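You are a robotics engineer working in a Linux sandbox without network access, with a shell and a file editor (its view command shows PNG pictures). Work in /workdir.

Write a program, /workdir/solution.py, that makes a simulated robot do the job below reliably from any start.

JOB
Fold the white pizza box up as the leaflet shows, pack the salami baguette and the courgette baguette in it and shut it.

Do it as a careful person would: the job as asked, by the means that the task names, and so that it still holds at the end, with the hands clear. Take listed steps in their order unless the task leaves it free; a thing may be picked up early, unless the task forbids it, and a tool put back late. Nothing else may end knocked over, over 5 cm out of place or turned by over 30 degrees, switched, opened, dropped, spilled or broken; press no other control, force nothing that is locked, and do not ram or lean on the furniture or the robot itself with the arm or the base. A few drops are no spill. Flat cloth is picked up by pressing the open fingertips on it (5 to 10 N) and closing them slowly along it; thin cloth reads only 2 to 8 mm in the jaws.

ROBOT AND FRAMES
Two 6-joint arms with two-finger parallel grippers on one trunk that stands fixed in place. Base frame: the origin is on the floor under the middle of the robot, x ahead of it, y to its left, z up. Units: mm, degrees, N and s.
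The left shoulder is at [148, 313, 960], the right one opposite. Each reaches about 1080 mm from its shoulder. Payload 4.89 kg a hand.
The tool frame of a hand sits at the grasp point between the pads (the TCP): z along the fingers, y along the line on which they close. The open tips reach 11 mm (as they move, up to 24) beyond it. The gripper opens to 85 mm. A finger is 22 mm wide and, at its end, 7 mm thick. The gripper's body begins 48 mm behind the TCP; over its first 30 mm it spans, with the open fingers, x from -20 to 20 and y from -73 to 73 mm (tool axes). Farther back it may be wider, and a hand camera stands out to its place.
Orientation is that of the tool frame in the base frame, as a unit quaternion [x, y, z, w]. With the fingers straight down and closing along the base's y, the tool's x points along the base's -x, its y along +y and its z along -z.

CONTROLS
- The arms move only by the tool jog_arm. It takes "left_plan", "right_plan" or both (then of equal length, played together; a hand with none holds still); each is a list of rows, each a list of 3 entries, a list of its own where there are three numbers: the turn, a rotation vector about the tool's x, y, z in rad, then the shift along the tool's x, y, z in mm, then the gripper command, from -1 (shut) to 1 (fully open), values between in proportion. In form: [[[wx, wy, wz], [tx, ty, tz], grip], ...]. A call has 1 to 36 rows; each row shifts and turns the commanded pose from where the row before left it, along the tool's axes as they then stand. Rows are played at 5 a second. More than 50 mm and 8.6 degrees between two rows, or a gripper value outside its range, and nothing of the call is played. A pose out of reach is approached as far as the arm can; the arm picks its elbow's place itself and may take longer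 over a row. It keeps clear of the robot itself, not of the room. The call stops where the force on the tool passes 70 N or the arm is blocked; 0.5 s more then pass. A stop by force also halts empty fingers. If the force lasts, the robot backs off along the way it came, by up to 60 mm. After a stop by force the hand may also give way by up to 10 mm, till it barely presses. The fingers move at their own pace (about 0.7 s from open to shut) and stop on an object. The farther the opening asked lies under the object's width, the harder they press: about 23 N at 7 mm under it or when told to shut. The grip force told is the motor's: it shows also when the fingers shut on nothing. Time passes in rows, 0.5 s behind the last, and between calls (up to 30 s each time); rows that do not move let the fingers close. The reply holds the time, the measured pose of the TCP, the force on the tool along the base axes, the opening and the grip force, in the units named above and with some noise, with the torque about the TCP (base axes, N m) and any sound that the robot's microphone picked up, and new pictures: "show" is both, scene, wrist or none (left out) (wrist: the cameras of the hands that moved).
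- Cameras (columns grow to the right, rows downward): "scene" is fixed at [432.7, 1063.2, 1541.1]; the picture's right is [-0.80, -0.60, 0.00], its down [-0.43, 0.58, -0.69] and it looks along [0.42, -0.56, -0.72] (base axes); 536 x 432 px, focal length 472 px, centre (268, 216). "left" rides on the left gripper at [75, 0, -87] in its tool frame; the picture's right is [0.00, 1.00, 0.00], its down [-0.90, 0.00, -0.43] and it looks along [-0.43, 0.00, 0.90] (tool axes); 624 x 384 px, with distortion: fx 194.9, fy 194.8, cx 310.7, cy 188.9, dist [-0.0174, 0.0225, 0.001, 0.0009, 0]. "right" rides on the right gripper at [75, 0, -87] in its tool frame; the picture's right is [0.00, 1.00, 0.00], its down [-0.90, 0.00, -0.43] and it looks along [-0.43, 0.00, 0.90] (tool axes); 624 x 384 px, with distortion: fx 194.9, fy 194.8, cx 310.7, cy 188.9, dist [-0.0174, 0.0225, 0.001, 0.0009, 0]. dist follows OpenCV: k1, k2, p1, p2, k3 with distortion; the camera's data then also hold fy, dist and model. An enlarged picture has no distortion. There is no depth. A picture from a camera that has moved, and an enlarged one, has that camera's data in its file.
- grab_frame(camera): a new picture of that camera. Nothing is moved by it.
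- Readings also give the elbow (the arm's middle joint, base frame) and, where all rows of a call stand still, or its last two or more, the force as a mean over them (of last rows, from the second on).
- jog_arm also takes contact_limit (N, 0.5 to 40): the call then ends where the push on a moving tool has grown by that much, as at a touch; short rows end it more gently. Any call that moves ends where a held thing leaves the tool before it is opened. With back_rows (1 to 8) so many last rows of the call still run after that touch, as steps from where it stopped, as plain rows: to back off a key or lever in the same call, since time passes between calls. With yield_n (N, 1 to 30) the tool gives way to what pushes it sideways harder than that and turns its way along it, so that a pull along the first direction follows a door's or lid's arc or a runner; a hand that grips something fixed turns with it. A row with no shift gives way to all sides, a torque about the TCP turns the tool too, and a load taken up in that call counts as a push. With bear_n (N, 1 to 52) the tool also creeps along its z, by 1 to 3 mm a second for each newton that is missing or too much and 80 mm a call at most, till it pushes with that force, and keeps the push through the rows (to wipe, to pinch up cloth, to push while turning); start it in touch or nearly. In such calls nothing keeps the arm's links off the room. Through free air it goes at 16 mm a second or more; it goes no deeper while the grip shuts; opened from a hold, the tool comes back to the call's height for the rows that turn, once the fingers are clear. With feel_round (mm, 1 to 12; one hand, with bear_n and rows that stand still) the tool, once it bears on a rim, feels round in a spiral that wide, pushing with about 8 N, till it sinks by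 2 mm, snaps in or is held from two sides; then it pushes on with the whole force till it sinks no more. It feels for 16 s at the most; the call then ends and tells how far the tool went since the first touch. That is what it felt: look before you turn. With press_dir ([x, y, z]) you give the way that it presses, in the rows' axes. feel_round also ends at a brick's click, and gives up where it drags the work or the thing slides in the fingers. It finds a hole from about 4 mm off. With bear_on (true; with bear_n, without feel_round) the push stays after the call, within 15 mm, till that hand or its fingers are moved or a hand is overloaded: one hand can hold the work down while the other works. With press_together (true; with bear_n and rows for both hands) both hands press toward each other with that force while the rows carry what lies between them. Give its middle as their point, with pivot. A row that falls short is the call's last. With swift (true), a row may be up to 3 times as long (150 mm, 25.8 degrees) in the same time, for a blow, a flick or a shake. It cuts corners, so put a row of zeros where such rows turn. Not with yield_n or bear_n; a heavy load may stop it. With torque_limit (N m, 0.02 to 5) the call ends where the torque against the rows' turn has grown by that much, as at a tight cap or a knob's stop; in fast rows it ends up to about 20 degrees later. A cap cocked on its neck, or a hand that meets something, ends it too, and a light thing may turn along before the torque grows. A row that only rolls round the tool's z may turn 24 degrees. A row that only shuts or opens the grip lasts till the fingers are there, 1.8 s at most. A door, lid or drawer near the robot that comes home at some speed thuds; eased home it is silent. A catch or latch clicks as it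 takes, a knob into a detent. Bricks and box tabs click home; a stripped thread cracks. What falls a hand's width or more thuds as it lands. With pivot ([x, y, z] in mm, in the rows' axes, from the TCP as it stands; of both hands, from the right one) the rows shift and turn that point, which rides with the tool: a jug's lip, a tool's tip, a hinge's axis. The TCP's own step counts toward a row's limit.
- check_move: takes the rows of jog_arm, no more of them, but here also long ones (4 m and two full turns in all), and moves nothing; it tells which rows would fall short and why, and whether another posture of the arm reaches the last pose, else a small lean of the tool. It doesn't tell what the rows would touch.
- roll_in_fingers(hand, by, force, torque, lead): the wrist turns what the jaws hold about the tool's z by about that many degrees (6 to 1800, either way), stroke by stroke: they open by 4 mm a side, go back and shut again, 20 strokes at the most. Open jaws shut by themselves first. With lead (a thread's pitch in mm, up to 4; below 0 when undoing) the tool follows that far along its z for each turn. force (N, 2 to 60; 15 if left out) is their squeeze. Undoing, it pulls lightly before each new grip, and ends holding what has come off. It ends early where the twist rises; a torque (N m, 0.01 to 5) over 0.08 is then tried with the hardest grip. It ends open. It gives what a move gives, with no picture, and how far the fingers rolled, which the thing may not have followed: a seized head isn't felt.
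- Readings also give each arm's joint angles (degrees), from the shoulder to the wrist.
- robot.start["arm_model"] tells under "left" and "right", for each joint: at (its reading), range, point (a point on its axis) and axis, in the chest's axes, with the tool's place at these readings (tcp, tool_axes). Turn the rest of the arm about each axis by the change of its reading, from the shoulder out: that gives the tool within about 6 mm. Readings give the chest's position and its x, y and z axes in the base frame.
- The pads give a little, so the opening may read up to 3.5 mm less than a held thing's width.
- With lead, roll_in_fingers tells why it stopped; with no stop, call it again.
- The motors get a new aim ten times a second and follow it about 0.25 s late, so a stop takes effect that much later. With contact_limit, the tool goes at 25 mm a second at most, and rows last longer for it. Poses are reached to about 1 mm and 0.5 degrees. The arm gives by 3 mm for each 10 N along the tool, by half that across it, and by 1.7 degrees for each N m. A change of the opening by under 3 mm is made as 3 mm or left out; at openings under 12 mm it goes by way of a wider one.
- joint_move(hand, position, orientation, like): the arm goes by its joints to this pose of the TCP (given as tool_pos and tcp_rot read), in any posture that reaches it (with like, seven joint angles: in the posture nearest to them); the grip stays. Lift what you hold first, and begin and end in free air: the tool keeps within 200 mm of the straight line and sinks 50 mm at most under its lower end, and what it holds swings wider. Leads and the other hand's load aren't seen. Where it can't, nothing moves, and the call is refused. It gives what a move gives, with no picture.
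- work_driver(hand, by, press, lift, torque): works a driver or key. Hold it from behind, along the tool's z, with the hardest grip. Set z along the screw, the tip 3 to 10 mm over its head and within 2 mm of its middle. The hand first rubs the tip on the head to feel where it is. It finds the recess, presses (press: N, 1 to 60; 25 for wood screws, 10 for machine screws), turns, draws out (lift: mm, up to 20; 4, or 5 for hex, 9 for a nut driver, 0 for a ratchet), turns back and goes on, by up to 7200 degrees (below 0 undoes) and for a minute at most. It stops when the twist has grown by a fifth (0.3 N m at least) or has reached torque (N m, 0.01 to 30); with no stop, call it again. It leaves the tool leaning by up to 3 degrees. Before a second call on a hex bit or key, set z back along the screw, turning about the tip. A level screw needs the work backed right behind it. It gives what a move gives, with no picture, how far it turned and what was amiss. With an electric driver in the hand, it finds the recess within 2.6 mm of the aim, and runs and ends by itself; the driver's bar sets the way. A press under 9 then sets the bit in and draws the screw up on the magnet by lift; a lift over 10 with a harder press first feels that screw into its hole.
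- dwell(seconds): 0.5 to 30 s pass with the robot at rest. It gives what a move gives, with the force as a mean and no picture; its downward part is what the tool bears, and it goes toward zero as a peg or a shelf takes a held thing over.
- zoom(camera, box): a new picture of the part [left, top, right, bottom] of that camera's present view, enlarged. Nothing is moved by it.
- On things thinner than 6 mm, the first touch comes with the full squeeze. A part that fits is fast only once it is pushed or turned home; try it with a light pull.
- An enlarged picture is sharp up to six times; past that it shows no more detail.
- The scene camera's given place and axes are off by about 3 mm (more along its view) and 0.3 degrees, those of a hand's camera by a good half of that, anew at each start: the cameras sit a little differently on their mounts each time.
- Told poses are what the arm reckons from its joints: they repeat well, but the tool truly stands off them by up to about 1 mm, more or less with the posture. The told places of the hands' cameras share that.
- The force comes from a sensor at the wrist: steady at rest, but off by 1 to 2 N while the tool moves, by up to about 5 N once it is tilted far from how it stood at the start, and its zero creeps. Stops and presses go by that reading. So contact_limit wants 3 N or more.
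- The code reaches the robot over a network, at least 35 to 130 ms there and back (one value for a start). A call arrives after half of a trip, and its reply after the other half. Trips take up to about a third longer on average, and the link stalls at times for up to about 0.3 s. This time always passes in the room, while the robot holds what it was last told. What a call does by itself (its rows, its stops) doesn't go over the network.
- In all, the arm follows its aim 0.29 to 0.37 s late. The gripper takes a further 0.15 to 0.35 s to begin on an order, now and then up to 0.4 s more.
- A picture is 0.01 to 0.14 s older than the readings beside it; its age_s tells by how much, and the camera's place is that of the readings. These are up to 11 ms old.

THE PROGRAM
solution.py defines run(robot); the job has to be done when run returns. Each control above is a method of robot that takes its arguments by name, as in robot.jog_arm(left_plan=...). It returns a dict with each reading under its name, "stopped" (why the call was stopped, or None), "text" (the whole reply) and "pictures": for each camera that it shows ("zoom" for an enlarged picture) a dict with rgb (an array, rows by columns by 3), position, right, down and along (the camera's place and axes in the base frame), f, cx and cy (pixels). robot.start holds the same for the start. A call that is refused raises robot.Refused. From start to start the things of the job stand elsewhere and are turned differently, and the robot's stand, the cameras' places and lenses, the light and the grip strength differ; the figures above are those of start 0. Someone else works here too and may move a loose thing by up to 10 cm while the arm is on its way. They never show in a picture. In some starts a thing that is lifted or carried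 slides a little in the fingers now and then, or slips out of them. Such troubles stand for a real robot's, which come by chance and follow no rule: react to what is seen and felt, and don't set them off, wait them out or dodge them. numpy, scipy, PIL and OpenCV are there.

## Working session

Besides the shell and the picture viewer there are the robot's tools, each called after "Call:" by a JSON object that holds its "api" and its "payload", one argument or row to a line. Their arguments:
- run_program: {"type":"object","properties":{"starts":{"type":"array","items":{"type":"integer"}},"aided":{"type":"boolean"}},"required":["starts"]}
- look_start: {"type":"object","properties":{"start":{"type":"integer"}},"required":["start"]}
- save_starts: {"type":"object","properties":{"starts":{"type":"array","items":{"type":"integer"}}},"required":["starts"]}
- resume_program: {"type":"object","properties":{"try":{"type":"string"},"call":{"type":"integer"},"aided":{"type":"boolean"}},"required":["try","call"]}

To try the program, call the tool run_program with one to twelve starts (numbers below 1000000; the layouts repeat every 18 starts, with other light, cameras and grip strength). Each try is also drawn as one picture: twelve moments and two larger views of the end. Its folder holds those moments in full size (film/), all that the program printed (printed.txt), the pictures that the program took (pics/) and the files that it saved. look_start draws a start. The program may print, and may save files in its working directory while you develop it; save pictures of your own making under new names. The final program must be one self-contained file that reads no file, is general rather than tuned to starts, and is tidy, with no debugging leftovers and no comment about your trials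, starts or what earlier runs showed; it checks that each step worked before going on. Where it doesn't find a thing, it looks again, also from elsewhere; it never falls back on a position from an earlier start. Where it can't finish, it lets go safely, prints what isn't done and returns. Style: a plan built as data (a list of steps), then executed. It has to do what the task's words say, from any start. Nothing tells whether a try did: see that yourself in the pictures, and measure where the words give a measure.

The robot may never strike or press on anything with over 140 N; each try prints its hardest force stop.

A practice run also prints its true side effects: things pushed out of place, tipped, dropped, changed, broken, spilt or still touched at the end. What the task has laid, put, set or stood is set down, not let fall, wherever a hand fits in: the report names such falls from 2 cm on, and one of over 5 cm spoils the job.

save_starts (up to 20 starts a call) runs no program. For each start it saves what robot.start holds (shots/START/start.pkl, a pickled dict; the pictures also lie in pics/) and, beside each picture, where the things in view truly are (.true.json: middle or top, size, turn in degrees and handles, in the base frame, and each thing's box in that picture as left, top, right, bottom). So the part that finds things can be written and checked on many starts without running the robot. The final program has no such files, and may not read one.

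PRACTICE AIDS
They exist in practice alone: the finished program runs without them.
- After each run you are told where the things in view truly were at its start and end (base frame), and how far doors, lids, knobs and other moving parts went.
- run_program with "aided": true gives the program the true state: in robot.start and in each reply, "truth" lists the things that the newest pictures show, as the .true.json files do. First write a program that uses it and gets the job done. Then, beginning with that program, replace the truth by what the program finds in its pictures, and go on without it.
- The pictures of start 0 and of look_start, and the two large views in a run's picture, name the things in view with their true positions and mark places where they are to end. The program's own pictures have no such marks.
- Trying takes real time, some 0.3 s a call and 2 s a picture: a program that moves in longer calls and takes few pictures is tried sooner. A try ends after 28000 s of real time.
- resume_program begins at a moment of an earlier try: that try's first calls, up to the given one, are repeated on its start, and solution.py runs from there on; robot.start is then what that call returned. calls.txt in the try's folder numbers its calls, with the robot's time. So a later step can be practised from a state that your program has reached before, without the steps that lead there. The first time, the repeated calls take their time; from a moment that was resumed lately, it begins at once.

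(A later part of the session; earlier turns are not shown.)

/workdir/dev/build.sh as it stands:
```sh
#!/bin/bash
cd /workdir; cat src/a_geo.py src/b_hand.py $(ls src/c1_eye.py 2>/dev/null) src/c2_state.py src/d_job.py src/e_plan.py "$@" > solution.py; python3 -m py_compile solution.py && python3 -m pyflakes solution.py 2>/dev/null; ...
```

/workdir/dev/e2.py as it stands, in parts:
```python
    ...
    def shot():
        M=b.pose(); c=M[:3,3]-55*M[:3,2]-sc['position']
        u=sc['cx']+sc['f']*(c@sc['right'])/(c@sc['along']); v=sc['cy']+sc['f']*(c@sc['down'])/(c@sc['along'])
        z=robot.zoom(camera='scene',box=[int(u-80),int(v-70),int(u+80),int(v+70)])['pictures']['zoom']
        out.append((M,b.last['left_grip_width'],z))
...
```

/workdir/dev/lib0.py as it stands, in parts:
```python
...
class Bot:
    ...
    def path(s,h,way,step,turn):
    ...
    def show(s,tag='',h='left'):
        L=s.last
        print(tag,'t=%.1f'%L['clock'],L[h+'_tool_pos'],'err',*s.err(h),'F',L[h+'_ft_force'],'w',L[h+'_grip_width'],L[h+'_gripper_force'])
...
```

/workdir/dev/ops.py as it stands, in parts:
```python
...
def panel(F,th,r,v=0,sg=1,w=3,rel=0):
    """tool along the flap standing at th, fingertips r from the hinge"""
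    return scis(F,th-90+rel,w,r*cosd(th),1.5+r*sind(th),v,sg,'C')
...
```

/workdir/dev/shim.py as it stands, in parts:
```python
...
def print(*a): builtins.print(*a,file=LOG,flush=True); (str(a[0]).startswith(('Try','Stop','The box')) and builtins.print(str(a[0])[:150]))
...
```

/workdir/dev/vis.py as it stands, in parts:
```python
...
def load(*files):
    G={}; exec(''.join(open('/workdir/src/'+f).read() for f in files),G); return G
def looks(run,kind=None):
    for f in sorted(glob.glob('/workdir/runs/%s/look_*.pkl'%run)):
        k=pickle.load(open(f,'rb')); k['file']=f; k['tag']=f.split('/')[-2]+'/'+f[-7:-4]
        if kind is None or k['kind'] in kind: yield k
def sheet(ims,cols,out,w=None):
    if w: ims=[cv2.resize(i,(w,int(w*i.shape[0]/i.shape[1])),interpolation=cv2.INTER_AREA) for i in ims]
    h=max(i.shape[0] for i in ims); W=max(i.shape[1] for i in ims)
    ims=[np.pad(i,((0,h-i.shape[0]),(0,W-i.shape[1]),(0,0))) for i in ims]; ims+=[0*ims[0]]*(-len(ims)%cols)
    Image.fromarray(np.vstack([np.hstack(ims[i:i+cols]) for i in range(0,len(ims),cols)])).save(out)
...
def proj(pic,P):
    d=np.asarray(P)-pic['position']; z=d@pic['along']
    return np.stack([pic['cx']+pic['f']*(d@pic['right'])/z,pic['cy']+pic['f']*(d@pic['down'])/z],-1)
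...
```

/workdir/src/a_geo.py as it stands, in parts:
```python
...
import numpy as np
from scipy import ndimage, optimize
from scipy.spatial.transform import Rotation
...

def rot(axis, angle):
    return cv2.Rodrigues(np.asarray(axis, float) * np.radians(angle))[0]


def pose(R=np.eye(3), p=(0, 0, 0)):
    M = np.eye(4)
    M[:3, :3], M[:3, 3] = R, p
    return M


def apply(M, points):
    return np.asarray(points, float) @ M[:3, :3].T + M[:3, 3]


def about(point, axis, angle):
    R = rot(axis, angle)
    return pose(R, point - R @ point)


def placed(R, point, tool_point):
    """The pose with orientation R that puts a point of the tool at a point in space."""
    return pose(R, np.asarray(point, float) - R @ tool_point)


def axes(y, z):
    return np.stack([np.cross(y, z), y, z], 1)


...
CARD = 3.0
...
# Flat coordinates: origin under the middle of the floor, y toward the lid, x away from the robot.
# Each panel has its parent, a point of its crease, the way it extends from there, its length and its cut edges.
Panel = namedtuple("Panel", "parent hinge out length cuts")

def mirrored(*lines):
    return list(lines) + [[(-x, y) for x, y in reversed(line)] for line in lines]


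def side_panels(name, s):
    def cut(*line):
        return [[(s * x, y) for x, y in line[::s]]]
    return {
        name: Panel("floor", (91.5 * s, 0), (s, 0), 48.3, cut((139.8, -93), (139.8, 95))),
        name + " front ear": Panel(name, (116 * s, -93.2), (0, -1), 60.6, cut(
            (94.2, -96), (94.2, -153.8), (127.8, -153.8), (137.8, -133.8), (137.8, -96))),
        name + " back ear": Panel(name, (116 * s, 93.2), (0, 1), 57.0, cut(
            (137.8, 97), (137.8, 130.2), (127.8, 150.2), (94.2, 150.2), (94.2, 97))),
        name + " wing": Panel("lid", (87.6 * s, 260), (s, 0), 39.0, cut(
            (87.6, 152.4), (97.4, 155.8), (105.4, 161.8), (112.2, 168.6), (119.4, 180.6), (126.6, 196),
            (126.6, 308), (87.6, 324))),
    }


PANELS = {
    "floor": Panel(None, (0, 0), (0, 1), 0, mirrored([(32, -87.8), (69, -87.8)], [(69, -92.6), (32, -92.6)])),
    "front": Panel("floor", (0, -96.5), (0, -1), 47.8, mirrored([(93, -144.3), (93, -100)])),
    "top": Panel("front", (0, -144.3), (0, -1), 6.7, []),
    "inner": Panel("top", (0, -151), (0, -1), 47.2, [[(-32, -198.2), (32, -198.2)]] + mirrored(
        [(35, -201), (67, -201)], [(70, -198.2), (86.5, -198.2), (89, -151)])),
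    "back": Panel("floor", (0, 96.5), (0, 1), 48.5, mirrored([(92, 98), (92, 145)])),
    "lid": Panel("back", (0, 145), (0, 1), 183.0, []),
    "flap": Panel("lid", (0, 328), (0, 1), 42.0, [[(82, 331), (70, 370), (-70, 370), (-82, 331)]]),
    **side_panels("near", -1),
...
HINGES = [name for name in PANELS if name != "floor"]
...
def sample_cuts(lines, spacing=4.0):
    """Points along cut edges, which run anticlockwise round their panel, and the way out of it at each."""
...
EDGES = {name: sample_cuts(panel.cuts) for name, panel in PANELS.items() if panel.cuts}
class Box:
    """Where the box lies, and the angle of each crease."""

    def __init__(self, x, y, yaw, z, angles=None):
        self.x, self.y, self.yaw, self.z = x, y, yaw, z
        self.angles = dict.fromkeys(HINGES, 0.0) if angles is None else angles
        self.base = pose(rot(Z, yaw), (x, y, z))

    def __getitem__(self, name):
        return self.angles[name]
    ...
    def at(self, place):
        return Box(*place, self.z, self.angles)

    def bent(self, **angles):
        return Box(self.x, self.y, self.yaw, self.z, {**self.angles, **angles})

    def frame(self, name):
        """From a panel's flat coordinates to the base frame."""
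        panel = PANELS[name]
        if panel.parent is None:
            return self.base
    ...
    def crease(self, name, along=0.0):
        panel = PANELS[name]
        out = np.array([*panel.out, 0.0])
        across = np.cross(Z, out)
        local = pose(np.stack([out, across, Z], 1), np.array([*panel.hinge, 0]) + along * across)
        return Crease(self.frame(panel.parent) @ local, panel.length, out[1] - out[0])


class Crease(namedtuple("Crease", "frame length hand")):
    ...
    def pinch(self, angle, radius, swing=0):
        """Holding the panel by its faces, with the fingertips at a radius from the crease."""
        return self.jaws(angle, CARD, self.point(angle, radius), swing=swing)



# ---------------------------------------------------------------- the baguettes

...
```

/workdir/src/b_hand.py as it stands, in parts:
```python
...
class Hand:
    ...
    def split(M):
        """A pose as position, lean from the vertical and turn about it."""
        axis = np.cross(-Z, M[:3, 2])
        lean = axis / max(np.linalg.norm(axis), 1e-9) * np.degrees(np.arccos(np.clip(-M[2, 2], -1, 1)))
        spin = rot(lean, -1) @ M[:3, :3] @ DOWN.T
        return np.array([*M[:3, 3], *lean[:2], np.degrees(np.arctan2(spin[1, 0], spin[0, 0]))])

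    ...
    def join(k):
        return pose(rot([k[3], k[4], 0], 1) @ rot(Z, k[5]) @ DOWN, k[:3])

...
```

View /tmp/a.png

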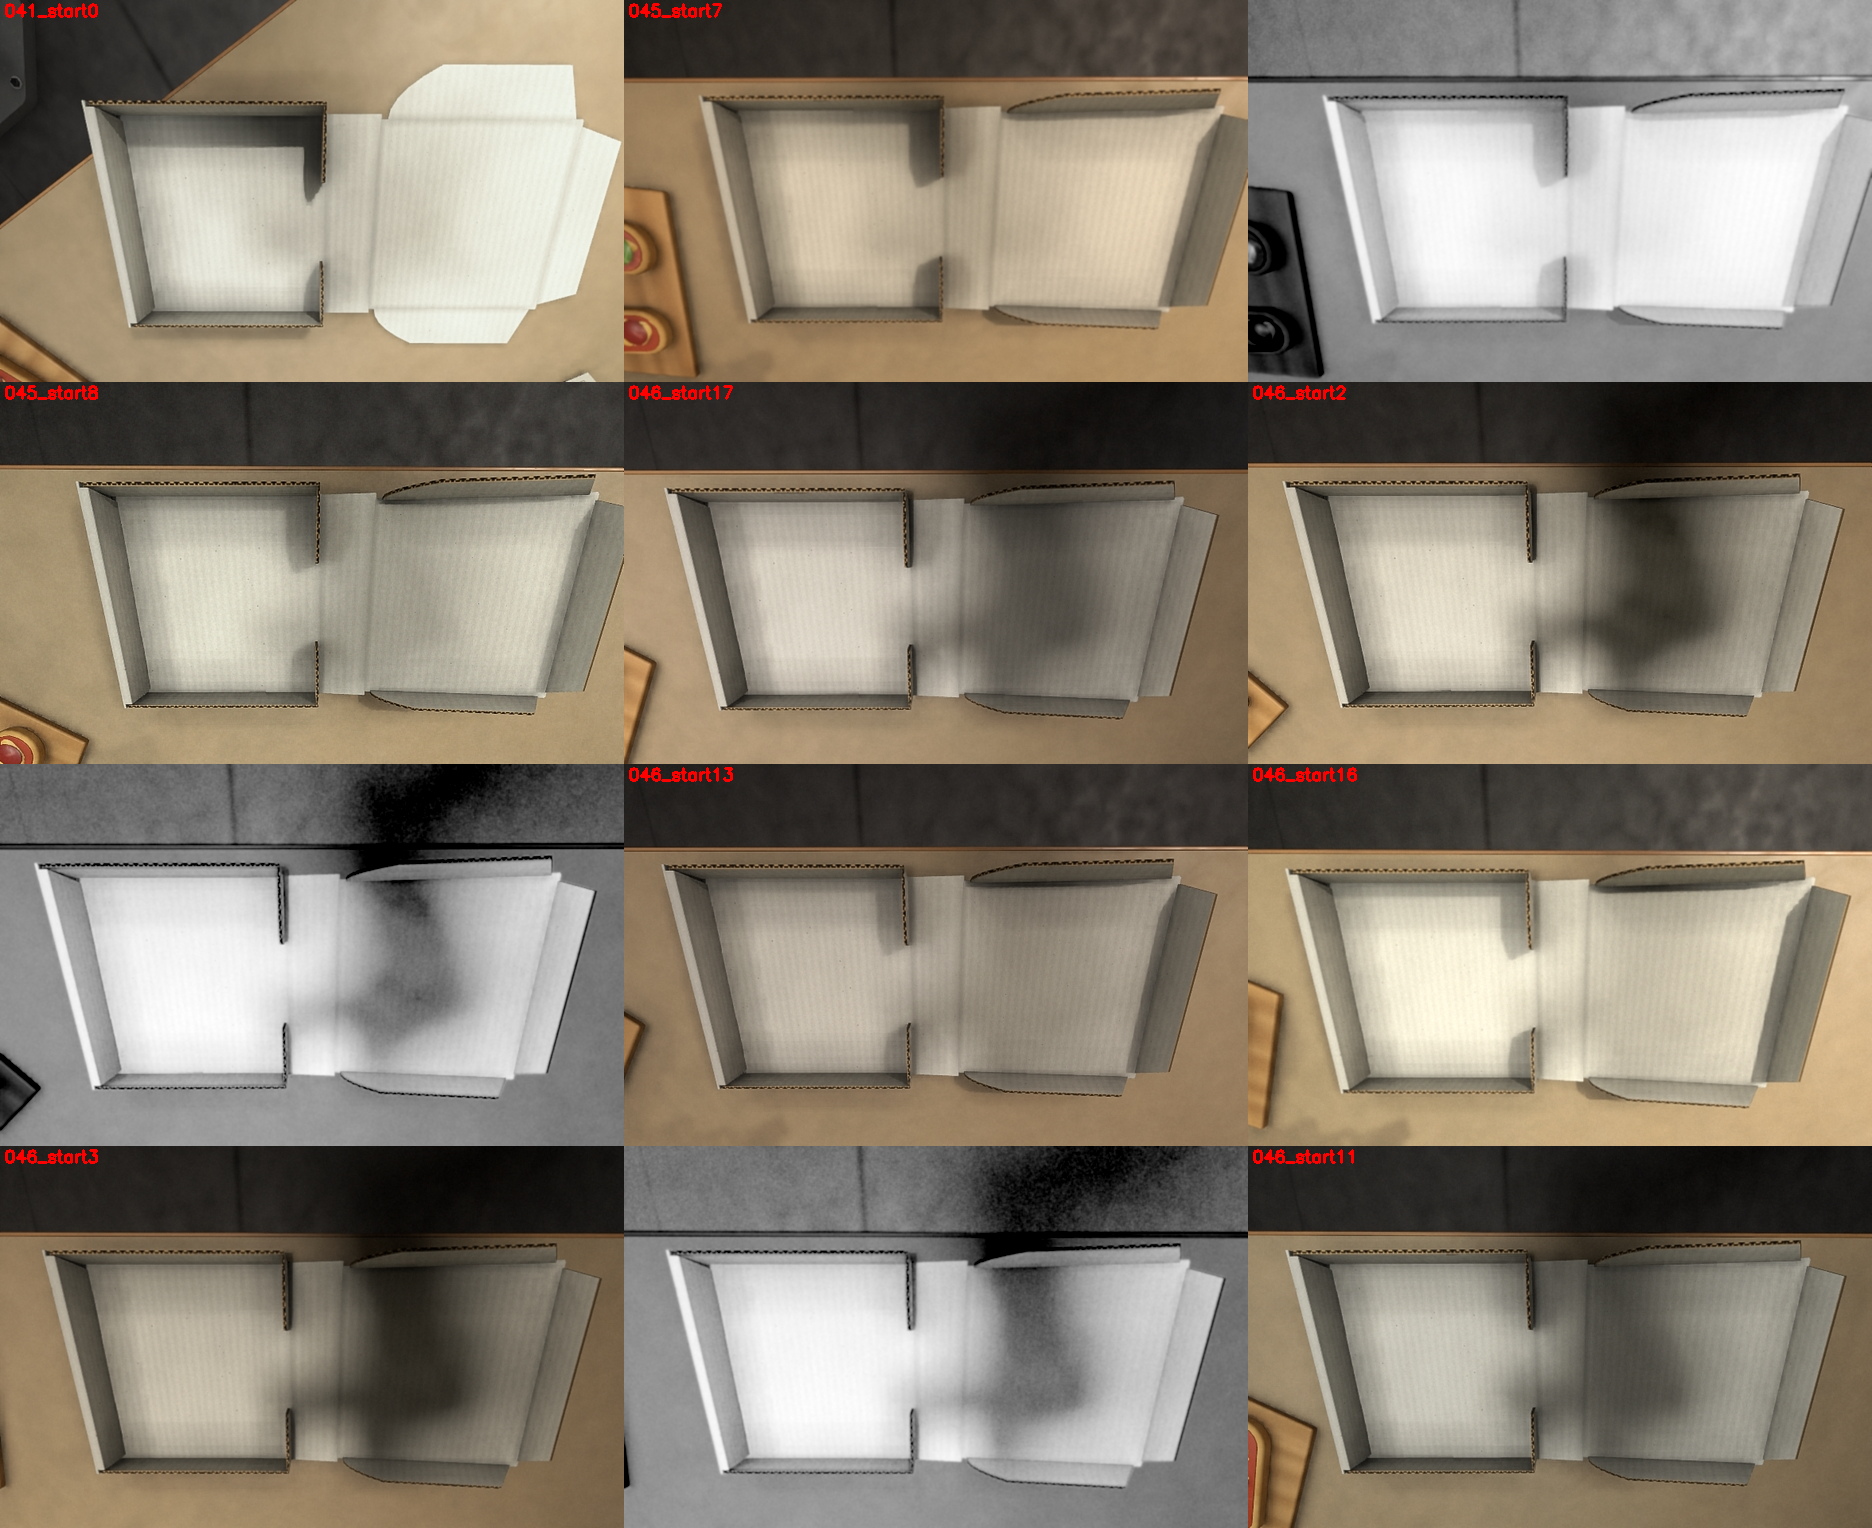

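```bash
cd /workdir && python3 - <<'E'
p='src/a_geo.py'; s=open(p).read()
def rep(a,b):
    global s
    assert s.count(a)==1,(a,s.count(a)); s=s.replace(a,b)
i=s.index('def rot(axis'); j=s.index('def placed(')
s=s[:i]+'''def rot(axis, angle):
    return Rotation.from_rotvec(np.multiply.outer(np.radians(angle), axis)).as_matrix()


def pose(R=np.eye(3), p=(0, 0, 0)):
    M = np.zeros(np.broadcast_shapes(np.shape(R)[:-2], np.shape(p)[:-1]) + (4, 4))
    M[..., :3, :3], M[..., :3, 3], M[..., 3, 3] = R, p, 1
    return M


def apply(M, points):
    return np.asarray(points, float) @ M[:3, :3].T + M[:3, 3]


def about(point, axis, angle):
    R = rot(axis, angle)
    return pose(R, point - R @ point)


'''+s[j:]
rep('''# Each panel has its parent, a point of its crease, the way it extends from there, its length and its cut edges.
Panel = namedtuple("Panel", "parent hinge out length cuts")''','''# Each panel has its parent, a point of its crease, the way it extends from there, its size and its cut edges.
Panel = namedtuple("Panel", "parent hinge out length breadth cuts")''')
for a,b in (("48.3, cut","48.3, 176, cut"),("60.6, cut","60.6, 40, cut"),("57.0, cut","57.0, 40, cut"),("39.0, cut","39.0, 124, cut"),("(0, 1), 0, mirrored","(0, 1), 0, 0, mirrored"),("47.8, mirrored","47.8, 176, mirrored"),("6.7, []","6.7, 176, []"),("47.2, [[","47.2, 172, [["),("48.5, mirrored","48.5, 176, mirrored"),("183.0, []","183.0, 172, []"),("42.0, [[","42.0, 160, [[")): rep(a,b)
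rep("        self.base = pose(rot(Z, yaw), (x, y, z))","        self.base = pose(rot(Z, yaw), np.stack(np.broadcast_arrays(x, y, z), -1))")
rep('''    """Where the box lies, and the angle of each crease."""''','''    """Where the box lies, and the angle of each crease. With arrays for some of these, it is a row of guesses."""''')
rep('''    def bent(self, **angles):
        return Box(self.x, self.y, self.yaw, self.z, {**self.angles, **angles})
''','''    def bent(self, **angles):
        return Box(self.x, self.y, self.yaw, self.z, {**self.angles, **angles})

    def nudged(self, x=0, y=0, yaw=0, z=0, **turns):
        angles = {name: angle + turns.get(name, 0) for name, angle in self.angles.items()}
        return Box(self.x + x, self.y + y, self.yaw + yaw, self.z + z, angles)
''')
s=s.replace("swing=swing)\n\n\n\n#","swing=swing)\n\n\n#")
open(p,'w').write(s)
E
cat > src/c1_eye.py <<'E'

# ---------------------------------------------------------------- seeing

class Picture:
    """An undistorted picture. White card is told from the table and from its brown cut edges by its colour."""

    def __init__(self, shot, shift=(0, 0, 0)):
        self.eye = shot["position"] + np.asarray(shift)
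        lens = np.array([[shot["f"], 0, shot["cx"]], [0, shot["f"], shot["cy"]], [0, 0, 1]])
        self.rays = lens @ np.array([shot["right"], shot["down"], shot["along"]])
        self.tone = np.log(cv2.GaussianBlur(shot["rgb"].astype(np.float32), (0, 0), 0.7) + 8)
        self.light, self.warmth = self.tone.mean(2), self.tone[..., 0] - self.tone[..., 2]
        self.paleness = self.light - 3 * self.warmth
        bright = np.percentile(self.light, 90)
        tints = np.percentile(self.warmth[self.light > bright - 0.5], (5, 95))
        self.tint = cv2.GaussianBlur(self.warmth, (0, 0), 1) - min(tints[0], tints[1] - 0.28)
        self.lit = np.clip((self.light - bright + 0.9) / 0.2, -0.3, 1)
        self.card = np.minimum(np.clip((0.14 - self.tint) / 0.05, -1, 1), self.lit)

    def pixels(self, points):
        seen = (points - self.eye) @ self.rays.T
        return seen[..., :2] / np.maximum(seen[..., 2:], 1)

    @staticmethod
    def sample(layer, pixels):
        return ndimage.map_coordinates(layer, [pixels[..., 1], pixels[..., 0]], order=1, cval=np.nan)

    def plan(self, z, step, reach):
        """A square grid on a level plane under the camera, and its pixels."""
        ticks = np.arange(-reach, reach + 1, step)
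        grid = np.stack(np.broadcast_arrays(self.eye[0] + ticks[:, None], self.eye[1] + ticks, z), -1)
        return grid, self.pixels(grid)

    def match(self, layer, polygons, z, yaws, step, reach):
        """Lay a flat shape over a layer: for each place, the best score (1 is perfect) and the yaw that gives it."""
        grid, pixels = self.plan(z, step, reach)
        half = int(max(np.linalg.norm(p[:, :2], axis=1).max() for p in polygons) / step) + 6
        flat = np.pad(np.nan_to_num(self.sample(layer, pixels)), half).astype(np.float32)
        scores = []
        for yaw in yaws:
            shape = np.zeros((2 * half + 1,) * 2, np.float32)
            for polygon in polygons:
                corners = (polygon @ rot(Z, yaw).T)[:, 1::-1] / step + half
                cv2.fillConvexPoly(shape, cv2.convexHull(np.round(16 * corners).astype(np.int32)), 1, shift=4)
            rim = cv2.dilate(shape, cv2.getStructuringElement(cv2.MORPH_ELLIPSE, (11, 11))) - shape
            scores.append(cv2.matchTemplate(flat, shape / shape.sum() - rim / rim.sum(), cv2.TM_CCORR) / 2)
        return grid, np.max(scores, 0), np.asarray(yaws)[np.argmax(scores, 0)]


def crease_line(panel):
    across = np.array([panel.out[1], -panel.out[0]]) * panel.breadth / 2
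    return [[panel.hinge - across, panel.hinge + across]]


FOLDS = {name: sample_cuts(crease_line(PANELS[name]), 8) for name in HINGES}
BORDER = sample_cuts(mirrored([(75.4, 168), (75.4, 305)]) + [[(-65, y), (65, y)] for y in (157.4, 315.6)])
OUTLINES = {name: np.vstack([EDGES[n].points for n in EDGES if n == name]
                            + [FOLDS[n].points for n in HINGES if name in (n, PANELS[n].parent)]) for name in PANELS}
STEP, LINE, FOLD = range(3)
Marks = namedtuple("Marks", "points pixels normals kind weight inside")


def marks(picture, box, names):
    """Where the edges of some panels show. A cut edge is a step from white, or a dark line where its
    corrugation faces the camera, as is the border printed on the lid; a bent crease is a change of shade."""
    found = []

    def add(frame, edge, offset, kind, weight, facing):
        def place(points):
            return points @ np.swapaxes(frame[..., :3, :3], -1, -2) + frame[..., None, :3, 3]
        flat = edge.points + offset
        points = place(flat)
        pixels = picture.pixels(points)
        along = picture.pixels(place(flat + np.cross(Z, edge.outward))) - pixels
        length = np.linalg.norm(along, axis=-1) + 1e-6
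        normals = along[..., ::-1] * (-1, 1) * (facing / length)[..., None]
        inside = picture.pixels(place(flat - 14 * edge.outward))
        found.append(Marks(points, pixels, normals, (kind + 0 * length)[..., None],
                           (weight * np.minimum(length, 1))[..., None], inside))

    def eye_in(frame):
        return (picture.eye - frame[..., None, :3, 3]) @ frame[..., :3, :3] - CARD / 2 * Z

    for name in names:
        frame = box.frame(name)
        eye = eye_in(frame)
        facing = np.where(eye[..., 2] > 0, 1, -1)
        if name in EDGES:
            sight = eye - EDGES[name].points
            fluted = (sight * EDGES[name].outward).sum(-1) > 0.35 * np.linalg.norm(sight, axis=-1)
            height = CARD / 2 * (1 + facing * ~fluted)
            add(frame, EDGES[name], height[..., None] * Z, np.where(fluted, LINE, STEP), 1, facing)
        if name in FOLDS:
            angle = np.asarray(box[name])[..., None]
            side = np.where((facing > 0) & (eye_in(box.frame(PANELS[name].parent))[..., 2] > 0), 1, -1)
            corner = Z + np.tan(np.radians(np.clip(angle, 0, 100)) / 2)[..., None] * (*PANELS[name].out, 0)
            add(frame, FOLDS[name], CARD / 2 * (Z + side[..., None] * corner), FOLD, angle > 35, facing)
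        if name == "lid":
            add(frame, BORDER, 0, LINE, eye[..., 2] < -100, facing)
    lead = np.broadcast_shapes(*(m.points.shape[:-2] for m in found))
    return Marks(*(np.concatenate([np.broadcast_to(a, lead + a.shape[-2:]) for a in field], -2) for field in zip(*found)))


def hidden(picture, box, points, panels=PANELS):
    """Which points lie behind some panel."""
    behind = np.zeros(points.shape[:-1], bool)
    for name in panels:
        flatten = np.linalg.inv(box.frame(name) @ pose(p=CARD / 2 * Z))
        eye, flat = apply(flatten, picture.eye), apply(flatten, points)
        through = flat + (eye - flat) * (flat[..., 2:] / (flat[..., 2:] - eye[2] + 1e-9))
        within = (through > OUTLINES[name].min(0)) & (through < OUTLINES[name].max(0))
        behind |= within[..., :2].all(-1) & (flat[..., 2] * np.sign(eye[2]) < -0.6 * CARD)
    return behind


def contrast(picture, seen, shift=0.0, flank=2.5):
    """How clearly each mark shows, when shifted across itself."""
    kind = seen.kind[..., 0]
    span = np.where(seen.kind == LINE, 2.5, flank)
    inner, middle, outer = (picture.sample(picture.paleness, seen.pixels + (shift + k * span) * seen.normals)
                            for k in (-1, 0, 1))
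    line = 0.7 * np.minimum(inner, outer) + 0.3 * np.maximum(inner, outer) - middle
    return np.select([kind == STEP, kind == LINE], [(inner - outer) / 0.7, line / 0.45], np.abs(inner - outer) / 0.35)


def evidence(picture, seen):
    """For each mark, how much the picture speaks for it (up to 0.7) or against it."""
    broad = ((seen.pixels - seen.inside) * seen.normals).sum(-1) > 4.5
    table = (picture.sample(picture.tint, seen.inside) > 0.19) & broad & (seen.kind[..., 0] != FOLD)
    return np.nan_to_num(np.tanh(np.maximum(contrast(picture, seen), 0)) - 0.3 - table) * seen.weight[..., 0]


def branch(name):
    return [name] + [n for child in HINGES if PANELS[child].parent == name for n in branch(child)]


def lattice(*ticks):
    return [a.ravel() for a in np.meshgrid(*ticks)]


def likeness(picture, box):
    """The share of the box's edges that the picture bears out."""
    seen = marks(picture, box, PANELS)
    shown = ~hidden(picture, box, seen.points)
    return evidence(picture, seen)[shown].sum() / seen.weight[shown].sum() / 0.7


def scan_place(picture, box):
    ticks = np.arange(-9, 10, 3.0)
    x, y, yaw = lattice(ticks, ticks, ticks / 3)
    shown = ~hidden(picture, box, marks(picture, box, PANELS).points)
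    best = np.argmax(evidence(picture, marks(picture, box.nudged(x, y, yaw), PANELS)) @ shown)
    return box.nudged(x[best], y[best], yaw[best])


def scan_creases(picture, box, guesses):
    """The best of some guesses for a crease and for creases beyond it. The present angles are favoured."""
    moving = branch(next(iter(guesses)))
    guesses = {name: np.append(angles, box[name]) for name, angles in guesses.items()}
    seen = marks(picture, box.bent(**guesses), moving)
    shown = ~hidden(picture, box, seen.points, [name for name in PANELS if name not in moving])
    change = sum(np.abs(angles - box[name]) for name, angles in guesses.items())
    best = np.argmax((evidence(picture, seen) * shown).sum(-1) - np.minimum(change / 5, 2))
    return box.bent(**{name: angles[best] for name, angles in guesses.items()})


def refine(picture, box, free):
    """Adjust the free values together, till the marks lie on the edges found beside them."""
    shifts = np.arange(-3, 3.1, 0.25)
    for _ in range(4):
        seen = marks(picture, box, PANELS)
        profile = np.nan_to_num(contrast(picture, seen, shifts[:, None, None], flank=1))
        miss = shifts[profile.argmax(0)]
        trust = (seen.weight[:, 0] * np.clip(2 * profile.max(0) - 0.4, 0, 1) * (np.abs(miss) < 3)
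                 * ~hidden(picture, box, seen.points))
        nudged = marks(picture, box.nudged(**dict(zip(free, 1e-3 * np.eye(len(free))))), PANELS)
        slopes = ((nudged.pixels - seen.pixels) * seen.normals).sum(-1) / 1e-3
        trust *= np.abs(slopes).max(0) < 30
        step, weight = 0, trust
        for _ in range(5):
            step = np.linalg.solve(slopes * weight @ slopes.T + 0.2 * np.eye(len(free)), slopes * weight @ miss)
            weight = trust / (1 + ((miss - step @ slopes) / 0.7) ** 2)
        box = box.nudged(**dict(zip(free, step)))
    return box


def silhouette_place(picture, box, turn):
    """Search the whole picture for the box's outline, turned by up to so many degrees."""
    home = box.at((0, 0, 0))
    eye = home.middle + (picture.eye[2] - box.z) * Z
    corners = [apply(home.frame(name), OUTLINES[name]) for name in PANELS]
    shadows = [eye + (c - eye) * (box.z - eye[2]) / (c[:, 2:] - eye[2]) for c in corners]
    grid, score, yaw = picture.match(picture.card, shadows, box.z, box.yaw + np.arange(-turn, turn + 1, 2), 4, 500)
    best = np.unravel_index(score.argmax(), score.shape)
    return box.at((*grid[best][:2], yaw[best]))


def crease_guesses(loose):
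    """What to try for the creases that are free to move, each before those beyond it."""
    sweep = np.arange(-24.0, 125, 1.5)
    guesses = {name: {name: sweep} for name in HINGES if name not in ("top", "lid")}
    front, roll = lattice(np.arange(0.0, 91, 3), np.arange(0.0, 181, 6))
    top = np.interp(roll, (50, 100, 180), (0, 30, 90))
    guesses["front"] = {"front": front, "top": top, "inner": roll - top}
    back, lid = lattice(np.arange(0.0, 91, 1.5), np.arange(0.0, 97, 2) if "lid" in loose else [0])
    guesses["back"] = {"back": back, "lid": lid}
    return [guesses[name] for name in guesses if name in loose]


def fit_box(picture, box, loose, place=("x", "y", "yaw")):
    """Measure a box that lies within a centimetre of a guess."""
    box = refine(picture, scan_place(picture, box), place)
    for guesses in crease_guesses(loose):
        box = scan_creases(picture, box, guesses)
    return refine(picture, box, (*place, *loose))
E
cat > /tmp/t1.py <<'E'
import sys; sys.path.insert(0,'/workdir/dev')
from vis import *
G=load('a_geo.py','c1_eye.py'); globals().update(G); np.set_printoptions(precision=1,suppress=True,linewidth=200)
for r in sorted(glob.glob('/workdir/runs/04[1567]_start*')):
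    L=list(looks(r.split('/')[-1],('calib','box')))[:3]
    if L[0]['kind']!='calib': continue
    out=[]; t=time.time()
    for k in L:
        tb=Box(*k['box']); p=Picture(k['pic']); b=silhouette_place(p,Box(700,500,0,740),45); c=b.place-tb.place
        b=fit_box(p,b,(),('x','y','yaw','z')); out.append((np.array([*(b.place-tb.place),b.z-740]),likeness(p,b),c))
    m=(out[0][0]+out[1][0])/2; d=(out[1][0]-out[0][0])/2
    print(r[-11:],'mean',m,'std-mean',out[2][0]-m,'halfdiff',np.array([d[1],-d[0]]),'like',[round(o[1],2) for o in out],'coarse',np.abs([o[2] for o in out]).max(0),'%.1fs'%(time.time()-t))
E
python3 /tmp/t1.py
```

```text
045_start17 mean [-0.5 -1.1 -0.2 -2.8] std-mean [ 1.4 -3.3  0.  -0.5] halfdiff [ 1.  -2.7] like [np.float64(0.47), np.float64(0.48), np.float64(0.68)] coarse [4.2 3.6 1.1] 1.2s
/045_start7 mean [ 0.1  0.  -0.   1.2] std-mean [-3.4 -2.1  0.1 -1.1] halfdiff [-3.  -1.8] like [np.float64(0.45), np.float64(0.45), np.float64(0.72)] coarse [3.7 5.4 0.5] 1.2s
/045_start8 mean [-0.1 -0.2  0.   0.3] std-mean [-3.3 -1.4  0.  -0.9] halfdiff [-2.7 -0.9] like [np.float64(0.47), np.float64(0.49), np.float64(0.76)] coarse [2.9 2.3 0.9] 1.2s
046_start11 mean [-0.5 -0.1  0.1 -1.1] std-mean [-2.1 -3.9  0.  -0.8] halfdiff [-1.4 -3.2] like [np.float64(0.46), np.float64(0.48), np.float64(0.75)] coarse [3.5 5.8 0.7] 1.2s
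046_start13 mean [ 0.9  1.9  0.4 -2.4] std-mean [-1.4 -2.7  0.1 -1.3] halfdiff [-0.8 -2. ] like [np.float64(0.47), np.float64(0.47), np.float64(0.62)] coarse [1.3 2.3 0.4] 1.2s
046_start16 mean [ 0.1 -0.1 -0.3  1.6] std-mean [-1.1 -3.2  0.1 -1.1] halfdiff [-0.2 -3.3] like [np.float64(0.47), np.float64(0.46), np.float64(0.73)] coarse [4.6 2.6 0.4] 1.2s
046_start17 mean [-0.4 -1.  -0.2 -2.7] std-mean [ 1.3 -3.3  0.1 -0.9] halfdiff [ 0.8 -2.6] like [np.float64(0.47), np.float64(0.48), np.float64(0.68)] coarse [4.  3.5 1.1] 1.2s
/046_start2 mean [ 0.4 -0.7 -0.  -0.6] std-mean [-3.9 -2.   0.  -0.8] halfdiff [-3.1 -1.1] like [np.float64(0.46), np.float64(0.48), np.float64(0.76)] coarse [2.5 4.7 1.1] 1.2s
/046_start3 mean [ 0.8 -0.1 -0.2 -1.7] std-mean [-0.6 -0.7  0.1 -0.9] halfdiff [ 0.  -0.1] like [np.float64(0.46), np.float64(0.47), np.float64(0.74)] coarse [2.2 2.3 1.5] 1.3s
047_start11 mean [-0.2 -0.   0.1 -1.2] std-mean [-2.5 -3.9  0.  -0.7] halfdiff [-1.6 -3.3] like [np.float64(0.46), np.float64(0.48), np.float64(0.75)] coarse [4.6 4.3 0.7] 1.2s
047_start13 mean [ 0.9  1.8  0.4 -2.4] std-mean [-1.2 -2.7  0.1 -1.2] halfdiff [-0.8 -1.8] like [np.float64(0.47), np.float64(0.47), np.float64(0.62)] coarse [2.1 2.6 0.4] 1.2s
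/047_start3 mean [ 1.  -0.3 -0.2 -1.6] std-mean [-0.6 -0.6  0.1 -1. ] halfdiff [ 0.  -0.1] like [np.float64(0.46), np.float64(0.47), np.float64(0.75)] coarse [2.6 2.8 1.5] 1.2s
```

```bash
cd /workdir && python3 - <<'E'
p='src/c1_eye.py'; s=open(p).read()
def rep(a,b):
    global s
    assert s.count(a)==1,(a,s.count(a)); s=s.replace(a,b)
rep('''    def __init__(self, shot, shift=(0, 0, 0)):
        self.eye = shot["position"] + np.asarray(shift)
        lens = np.array([[shot["f"], 0, shot["cx"]], [0, shot["f"], shot["cy"]], [0, 0, 1]])
        self.rays = lens @ np.array([shot["right"], shot["down"], shot["along"]])
''','''    def __init__(self, shot, mount):
        self.shot = shot
        self.remount(mount)
''')
rep('''    def pixels(self, points):''','''    def remount(self, mount):
        """Correct the camera's told pose by a shift and a turn in its own axes."""
        shot = self.shot
        told = np.array([shot["right"], shot["down"], shot["along"]])
        lens = np.array([[shot["f"], 0, shot["cx"]], [0, shot["f"], shot["cy"]], [0, 0, 1]])
        self.eye, self.rays = shot["position"] + mount[:3] @ told, lens @ rot(mount[3:], 1) @ told

    def pixels(self, points):''')
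i=s.index('def refine('); j=s.index('        nudged = marks(')
s=s[:i]+'''def find_edges(picture, box):
    """The box's marks, how far beside each the picture shows its edge, and how much that is trusted."""
    seen, shifts = marks(picture, box, PANELS), np.arange(-3, 3.1, 0.25)
    profile = np.nan_to_num(contrast(picture, seen, shifts[:, None, None], flank=1))
    miss = shifts[profile.argmax(0)]
    clear = np.clip(2 * profile.max(0) - 0.4, 0, 1) * (np.abs(miss) < 3) * ~hidden(picture, box, seen.points)
    return seen, miss, clear * seen.weight[:, 0]


def refine(picture, box, free):
    """Adjust the free values together, till the marks lie on their edges."""
    for _ in range(4):
        seen, miss, trust = find_edges(picture, box)
'''+s[j:]
s+='''

def calibrate(pictures, boxes, z):
    """How the camera sits on its mount, from pictures of one box from several sides and the box as each shows it."""
    edges = [find_edges(picture, box) for picture, box in zip(pictures, boxes)]

    def errors(values):
        mount, true = values[:6], Box(*values[6:], z)
        result = [mount / (1, 1, 1, 0.1, 0.1, 0.1) / 3]
        for picture, box, (seen, miss, trust) in zip(pictures, boxes, edges):
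            picture.remount(mount)
            moved = picture.pixels(apply(true.base @ np.linalg.inv(box.base), seen.points)) - seen.pixels
            result.append(np.arcsinh((moved * seen.normals).sum(-1) - miss) * trust)
        return np.concatenate(result)

    return optimize.least_squares(errors, [*np.zeros(6), *boxes[0].place]).x[:6]
'''
open(p,'w').write(s)
E
cat > /tmp/t1.py <<'E'
import sys; sys.path.insert(0,'/workdir/dev')
from vis import *
G=load('a_geo.py','c1_eye.py'); globals().update(G); np.set_printoptions(precision=2,suppress=True,linewidth=200)
MO={}; RES=[]
for r in sorted(glob.glob('/workdir/runs/04[1567]_start*')):
    L=list(looks(r.split('/')[-1],('calib','box')))[:3]
    if L[0]['kind']!='calib': continue
    P=[Picture(k['pic'],np.zeros(6)) for k in L]; tb=Box(*L[2]['box'])
    B=[fit_box(p,silhouette_place(p,Box(700,500,0,740),45),(),('x','y','yaw','z')) for p in P]
    m=calibrate(P,B,740); MO[int(r.split('start')[1])]=m
    for p in P: p.remount(m)
    B=[fit_box(p,Box(*b.place,740),()) for p,b in zip(P,B)]
    print(r[-11:],'mount',m,'err',B[2].place-tb.place,B[0].place-B[2].place,'like %.2f'%likeness(P[2],B[2]))
    s,mi,tr=find_edges(P[2],B[2]); RES.append((mi,tr))
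pickle.dump(MO,open('/workdir/dev/mounts.pkl','wb'))
mi=np.array([a for a,b in RES]); tr=np.array([b for a,b in RES]); avg=(mi*tr).sum(0)/(tr.sum(0)+1e-9)
i=0
for n in PANELS:
    if n in EDGES:
        e=EDGES[n]; N=len(e.points); a=avg[i:i+N]; w=tr.mean(0)[i:i+N]; i+=N
        cut=[0]+[j for j in range(1,N) if np.abs(e.outward[j]-e.outward[j-1]).max()>.01 or np.linalg.norm(e.points[j]-e.points[j-1])>8]+[N]
        print(n,' '.join('%s%.1f(%.1f)'%(e.points[(u+v)//2][:2].round().astype(int),a[u:v].mean(),w[u:v].mean()) for u,v in zip(cut,cut[1:])))
    if n in FOLDS: i+=len(FOLDS[n].points)
    if n=='lid': i+=len(BORDER.points)
E
python3 /tmp/t1.py
```

```text
045_start17 mount [ 1.36  1.39 -2.81 -0.02 -0.15 -0.14] err [-0.3  -1.45 -0.24] [-0.23  0.5  -0.03] like 0.67
/045_start7 mount [2.28 2.62 1.99 0.03 0.06 0.27] err [ 0.24 -0.31  0.22] [-0.05  0.28 -0.03] like 0.71
/045_start8 mount [ 1.35  1.26  0.44  0.1  -0.16  0.24] err [-0.19 -0.64  0.34] [0.17 0.41 0.  ] like 0.76
046_start11 mount [ 2.03 -0.31 -1.86  0.25 -0.28  0.22] err [-0.57 -0.53  0.46] [ 0.06  0.29 -0.07] like 0.75
046_start13 mount [ 1.19  0.6  -2.92  0.18 -0.27  0.4 ] err [0.91 1.81 0.95] [-0.06 -0.   -0.09] like 0.62
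046_start16 mount [ 3.88 -0.22  1.03 -0.06 -0.14  0.56] err [ 0.13 -0.23  0.27] [-0.01  0.14 -0.06] like 0.73
046_start17 mount [ 1.34  1.49 -2.88 -0.01 -0.12 -0.18] err [-0.13 -1.37 -0.28] [-0.26  0.51 -0.06] like 0.68
/046_start2 mount [ 0.15  1.32 -0.46  0.15 -0.33  0.05] err [ 0.08 -1.32  0.19] [ 0.34  0.56 -0.02] like 0.75
/046_start3 mount [ 0.41  1.1  -1.8  -0.02 -0.13  0.42] err [ 0.92 -0.55  0.26] [-0.09  0.41 -0.04] like 0.74
047_start11 mount [ 1.89  0.21 -1.65  0.2  -0.36  0.36] err [-0.24 -0.43  0.63] [ 0.05  0.31 -0.06] like 0.75
047_start13 mount [ 0.86  0.49 -2.95  0.19 -0.26  0.31] err [0.94 1.47 0.85] [-0.05  0.29 -0.08] like 0.62
/047_start3 mount [ 0.62  1.17 -1.69 -0.03 -0.1   0.42] err [ 1.13 -0.61  0.25] [-0.08  0.28 -0.06] like 0.74
floor [ 50 -88]-0.1(0.9) [ 50 -93]1.7(0.9) [-50 -88]-0.2(1.0) [-50 -93]2.2(1.0)
front [  93 -122]-0.2(0.8) [ -93 -122]0.2(1.0)
inner [  26 -198]-0.5(1.0) [  88 -175]-0.0(0.9) [ -49 -201]-0.5(1.0) [ -88 -175]-0.2(1.0) [ -76 -198]-0.8(0.7)
back [ 92 122]0.1(0.9) [-92 122]-0.3(1.0)
flap [ 75 352]0.7(1.0) [  0 370]-0.7(1.0) [-77 349]0.2(1.0)
near [-140    1]-0.0(1.0)
near front ear [-138 -115]0.3(1.0) [-133 -144]-0.4(1.0) [-109 -154]-0.8(1.0) [ -94 -123]-0.9(1.0)
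near back ear [-94 124]-0.5(1.0) [-113  150]-0.3(1.0) [-133  140]-0.3(1.0) [-138  112]0.0(1.0)
near wing [-109  315]-1.0(1.0) [-127  250]0.8(1.0) [-122  186]0.4(1.0) [-116  175]-0.1(1.0) [-107  164]0.1(1.0) [-99 157]0.9(1.0) [-90 153]1.2(1.0)
far [140   1]0.3(0.7)
far front ear [  94 -127]-0.7(0.9) [ 113 -154]-0.4(0.8) [ 133 -144]-0.0(0.8) [ 138 -115]0.3(0.7)
far back ear [138 116]0.5(0.7) [133 140]0.1(0.7) [109 150]-0.3(0.8) [ 94 124]-0.6(0.9)
far wing [ 95 155]1.3(0.8) [103 160]1.2(0.8) [110 167]0.5(0.8) [116 175]0.4(0.8) [124 190]0.7(0.7) [127 254]0.9(0.7) [105 317]-0.5(0.9)
```

```bash
cd /workdir && python3 - <<'E'
p='src/c1_eye.py'; s=open(p).read()
def rep(a,b,n=1):
    global s
    assert s.count(a)==n,(a,s.count(a)); s=s.replace(a,b)
s=s[:s.index('\n\ndef calibrate')]
i=s.index('    def remount'); j=s.index('    def pixels'); s=s[:i]+s[j:]
rep('''        self.shot = shot
        self.remount(mount)
''','''        camera = np.array([shot["right"], shot["down"], shot["along"]])
        lens = np.array([[shot["f"], 0, shot["cx"]], [0, shot["f"], shot["cy"]], [0, 0, 1]])
        self.camera, self.eye, self.rays = camera, shot["position"] + mount @ camera, lens @ camera
''')
open(p,'w').write(s)
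p='src/a_geo.py'; s=open(p).read()
rep("from scipy import ndimage, optimize","from scipy import ndimage")
rep("(94.2, -96), (94.2, -153.8), (127.8, -153.8), (137.8, -133.8), (137.8, -96)","(94.9, -96), (94.9, -153.2), (128, -153.2), (138, -133.2), (138, -96)")
rep("(137.8, 97), (137.8, 130.2), (127.8, 150.2), (94.2, 150.2), (94.2, 97)","(138, 97), (138, 130), (128, 150), (94.9, 150), (94.9, 97)")
rep('''39.0, 124, cut(
            (87.6, 152.4), (97.4, 155.8), (105.4, 161.8), (112.2, 168.6), (119.4, 180.6), (126.6, 196),
            (126.6, 308), (87.6, 324))''','''39.8, 124, cut(
            (88, 151.2), (97.9, 154.9), (105.9, 161.3), (112.4, 168.5), (119.7, 180.4), (127.4, 196),
            (127.4, 307), (88, 323))''')
rep("[(32, -87.8), (69, -87.8)], [(69, -92.6), (32, -92.6)]","[(32, -87.6), (69, -87.6)], [(69, -91), (32, -91)]")
rep("[[(-32, -198.2), (32, -198.2)]]","[[(-32, -197.6), (32, -197.6)]]")
rep("[(35, -201), (67, -201)], [(70, -198.2), (86.5, -198.2), (89, -151)]","[(35, -200.5), (67, -200.5)], [(70, -197.6), (86.5, -197.6), (89, -151)]")
rep("[(82, 331), (70, 370), (-70, 370), (-82, 331)]","[(82.5, 331), (70.5, 369.3), (-70.5, 369.3), (-82.5, 331)]")
open(p,'w').write(s)
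E
cat > dev/calib_all.py <<'E'
import sys; sys.path.insert(0,'/workdir/dev')
from vis import *
G=load('a_geo.py','c1_eye.py'); globals().update(G); np.set_printoptions(precision=1,suppress=True,linewidth=200)
MO={}
for r in sorted(glob.glob('/workdir/runs/04[1567]_start*')):
    L=list(looks(r.split('/')[-1],('calib','box')))[:3]; st=int(r.split('start')[1])
    if L[0]['kind']!='calib' or st in MO: continue
    P=[Picture(k['pic'],np.zeros(3)) for k in L]; tb=Box(*L[2]['box'])
    B=[fit_box(p,silhouette_place(p,Box(700,500,0,740),45),(),('x','y','yaw','z')) for p in P]
    true=np.array([*(B[0].place+B[1].place)[:2]/2,740]); MO[st]=m=P[2].camera@(true-B[2].base[:3,3])
    C=[fit_box(Picture(k['pic'],m),Box(*b.place,740),()) for k,b in zip(L,B)]
    print(st,'mount',m,'err',C[2].place-tb.place,C[0].place-C[2].place,'dz',B[0].z-B[2].z)
pickle.dump(MO,open('/workdir/dev/mounts.pkl','wb'))
E
python3 dev/calib_all.py
cat > dev/eval_box.py <<'E'
import sys; sys.path.insert(0,'/workdir/dev')
from vis import *
G=load('a_geo.py','c1_eye.py'); globals().update(G); np.set_printoptions(precision=1,suppress=True,linewidth=200)
MO=pickle.load(open('/workdir/dev/mounts.pkl','rb'))
TN={'left side':'near','right side':'far','left front ear':'near front ear','left back ear':'near back ear','right front ear':'far front ear','right back ear':'far back ear','front wall':'front','wall top':'top','inner wall':'inner','back wall':'back','lid':'lid','lid flap':'flap','left lid wing':'near wing','right lid wing':'far wing'}
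def loose_for(pr):
    l=[n for n in HINGES if n not in ('front','top','lid')]
    if pr['front']>45: l=['near','far','front','back','flap','near wing','far wing']
    if pr['lid']>20: l=['near','far','back','lid']
    return l
mode=sys.argv[1]; E={}; LK=[]; t=time.time(); n=0
for r in sorted(glob.glob('/workdir/runs/'+sys.argv[2])):
    st=int(r.split('start')[1]); L=list(looks(r.split('/')[-1],('box',)))
    for i,k in enumerate(L):
        tb=Box(*k['box']); pr=Box(*k['prior']); lo=loose_for(pr if mode!='prev' else tb)
        if mode=='next':
            if i+1==len(L): continue
            pr=Box(*tb.place,tb.z,L[i+1]['prior'][4]); lo=loose_for(pr)
        if mode=='prev':
            if i==0: continue
            pr=Box(*tb.place,tb.z,L[i-1]['prior'][4])
        p=Picture(k['pic'],MO[st])
        if mode=='moved':
            pr=pr.nudged(60,-50,15); b=fit_box(p,silhouette_place(p,pr,30),lo)
        else:
            if np.abs(pr.place-tb.place).max()>9 or abs(pr.yaw-tb.yaw)>3: pr=silhouette_place(p,pr,30)
            b=fit_box(p,pr,lo)
        n+=1; e=dict(zip(('x','y','yaw'),b.place-tb.place)); e.update({v:b[v]-tb[v] for q,v in TN.items() if q in k['fresh'] and v in lo})
        lk=likeness(p,b); LK.append(lk)
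        for a,v in e.items(): E.setdefault(a+('' if a in 'x y yaw' else ' up' if tb[a]>35 else ' flat'),[]).append(v)
        bad={a:'%.0f>%.0f'%(tb.angles.get(a,0),tb.angles.get(a,0)+v) for a,v in e.items() if abs(v)>{'x':3,'y':3,'yaw':1.2,'back':4}.get(a,4 if tb.angles.get(a,0)>35 else 12)}
        if bad or lk<.4: print(k['tag'],'%.2f'%lk,bad)
for a,v in sorted(E.items()): print('%-20s n=%3d med %.1f  p5..95 %.1f %.1f'%(a,len(v),np.median(v),*np.percentile(v,[5,95])))
print('like',np.round(np.percentile(LK,[0,5,50,100]),2).tolist(),'%.2f s'%((time.time()-t)/n))
E
python3 dev/eval_box.py pred '04[67]_start*' | tail -70
```

```text
17 mount [ 3.2  0.9 -2.9] err [-0.4 -1.4 -0.2] [ 0.2  0.7 -0. ] dz 0.20225167633714136
7 mount [0.7 3.  2.1] err [ 0.2 -0.3 -0. ] [-0.3  0.1  0. ] dz 0.3089916099925176
8 mount [1.9 2.3 0.9] err [-0.2 -0.6  0. ] [ 0.1 -0.2  0. ] dz 0.3898207440903434
11 mount [ 3.7  1.9 -1. ] err [-0.6 -0.5  0.1] [ 0.2 -0.1 -0. ] dz 0.276588579118652
13 mount [ 2.4  2.3 -2.2] err [0.9 1.5 0.4] [ 0.3 -0.2 -0. ] dz 0.4302499672388649
16 mount [3. 0. 1.] err [ 0.1 -0.4 -0.3] [-0.4 -0.4 -0. ] dz 0.4602082884664469
2 mount [3.2 2.6 0.1] err [ 0.2 -1.1 -0. ] [ 0.7 -0.3  0. ] dz 0.38550366785977985
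3 mount [ 0.1  1.5 -1.6] err [ 0.9 -0.5 -0.2] [ 0.  -0.3  0. ] dz 0.5274820564029596
046_start11/248 0.38 {}
046_start11/337 0.43 {'y': '0>-3', 'near wing': '82>87'}
046_start11/362 0.41 {'y': '0>-3'}
046_start11/371 0.49 {'y': '0>-8', 'flap': '67>53'}
046_start13/319 0.41 {'front': '89>79'}
046_start13/417 0.90 {'far': '90>109'}
046_start16/123 0.63 {'near back ear': '91>86'}
046_start16/138 0.66 {'near back ear': '91>87'}
046_start16/156 0.65 {'near back ear': '91>86'}
046_start16/282 0.27 {'front': '89>82'}
046_start17/249 0.34 {'y': '0>-3', 'front': '89>83'}
046_start17/265 0.38 {'y': '0>-4', 'front': '89>84'}
046_start2/397 0.40 {'back': '48>85', 'flap': '68>119', 'near wing': '94>-17'}
046_start3/283 0.46 {'y': '0>-3'}
047_start11/330 0.49 {'y': '0>-5', 'near wing': '96>101'}
047_start13/310 0.40 {'flap': '68>60'}
047_start3/234 0.37 {}
back flat            n=213 med -0.4  p5..95 -1.6 0.5
back up              n=  6 med 0.1  p5..95 -0.1 27.3
far back ear flat    n= 60 med -0.5  p5..95 -2.0 0.7
far back ear up      n= 36 med -1.5  p5..95 -2.5 -0.6
far flat             n= 42 med 0.4  p5..95 -0.5 1.4
far front ear flat   n= 43 med 0.0  p5..95 -0.7 0.7
far front ear up     n= 45 med 0.9  p5..95 0.6 1.3
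far up               n=177 med -0.5  p5..95 -0.9 -0.1
far wing flat        n= 71 med 1.2  p5..95 -0.6 2.8
far wing up          n= 65 med -0.4  p5..95 -1.2 0.3
flap flat            n=  4 med -0.7  p5..95 -2.1 1.6
flap up              n= 62 med 0.5  p5..95 -1.2 1.0
front up             n= 38 med 0.3  p5..95 -6.2 1.3
inner flat           n= 45 med 0.7  p5..95 -0.2 2.3
inner up             n=  1 med -0.2  p5..95 -0.2 -0.2
lid up               n=  5 med -0.2  p5..95 -0.2 -0.1
near back ear flat   n= 69 med 0.1  p5..95 -1.9 0.5
near back ear up     n= 27 med -1.6  p5..95 -4.3 1.5
near flat            n= 24 med 0.5  p5..95 -0.1 2.0
near front ear flat  n= 45 med 0.2  p5..95 -0.1 0.4
near front ear up    n= 18 med 1.0  p5..95 0.8 1.5
near up              n=195 med -0.3  p5..95 -2.0 0.1
near wing flat       n= 74 med 0.9  p5..95 -0.2 2.3
near wing up         n= 89 med 0.1  p5..95 -0.3 3.3
x                    n=219 med 0.0  p5..95 -0.8 1.0
y                    n=219 med -0.1  p5..95 -1.6 1.5
yaw                  n=219 med -0.1  p5..95 -0.3 0.2
like [0.27, 0.43, 0.62, 0.9] 0.58 s
```

```bash
cd /workdir && cat >> dev/vis.py <<'E'
def drawfit(G,pic,p,box,s=3):
    im=cv2.resize(pic['rgb'],None,fx=s,fy=s,interpolation=cv2.INTER_CUBIC)
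    m=G['marks'](p,box,G['PANELS']); h=G['hidden'](p,box,m.points); e=G['evidence'](p,m)/(m.weight[:,0]+1e-9)
    for (u,v),hh,ee,w,kd in zip(m.pixels,h,e,m.weight[:,0],m.kind[:,0]):
        if w>.2 and not hh: cv2.circle(im,(int((u+.5)*s),int((v+.5)*s)),2,(255,0,0) if ee<.05 else (255,255,0) if ee<.35 else [(0,255,0),(0,255,255),(0,0,255)][int(kd)],-1)
    return im
def one(tag):
    r,n=tag.split('/'); k=pickle.load(open('/workdir/runs/%s/look_%s.pkl'%(r,n),'rb')); k['tag']=tag; return k
E
python3 - <<'E'
import sys; sys.path.insert(0,'/workdir/dev')
from vis import *
G=load('a_geo.py','c1_eye.py'); globals().update(G); MO=pickle.load(open('/workdir/dev/mounts.pkl','rb'))
ims=[]
for t in ('046_start16/282','046_start2/397'):
    k=one(t); p=Picture(k['pic'],MO[int(t.split('/')[0].split('start')[1])]); b=refine(p,Box(*k['box']),('x','y','yaw','back','flap','far wing')); print(b.place,k['box'][:3],likeness(p,b))
    ims.append(drawfit(G,k['pic'],p,b)[100:1050])
sheet(ims,1,'/tmp/a.png')
E
```

```text
[679.73310378 460.56830581  18.07139252] (680.0, 461.0, np.float64(18.072322148959493)) 0.4855830020148003
[712.84630887 471.66660448  -1.69025657] (713.0, 471.0, np.float64(-1.7183580016554458)) 0.4401976144313434
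```

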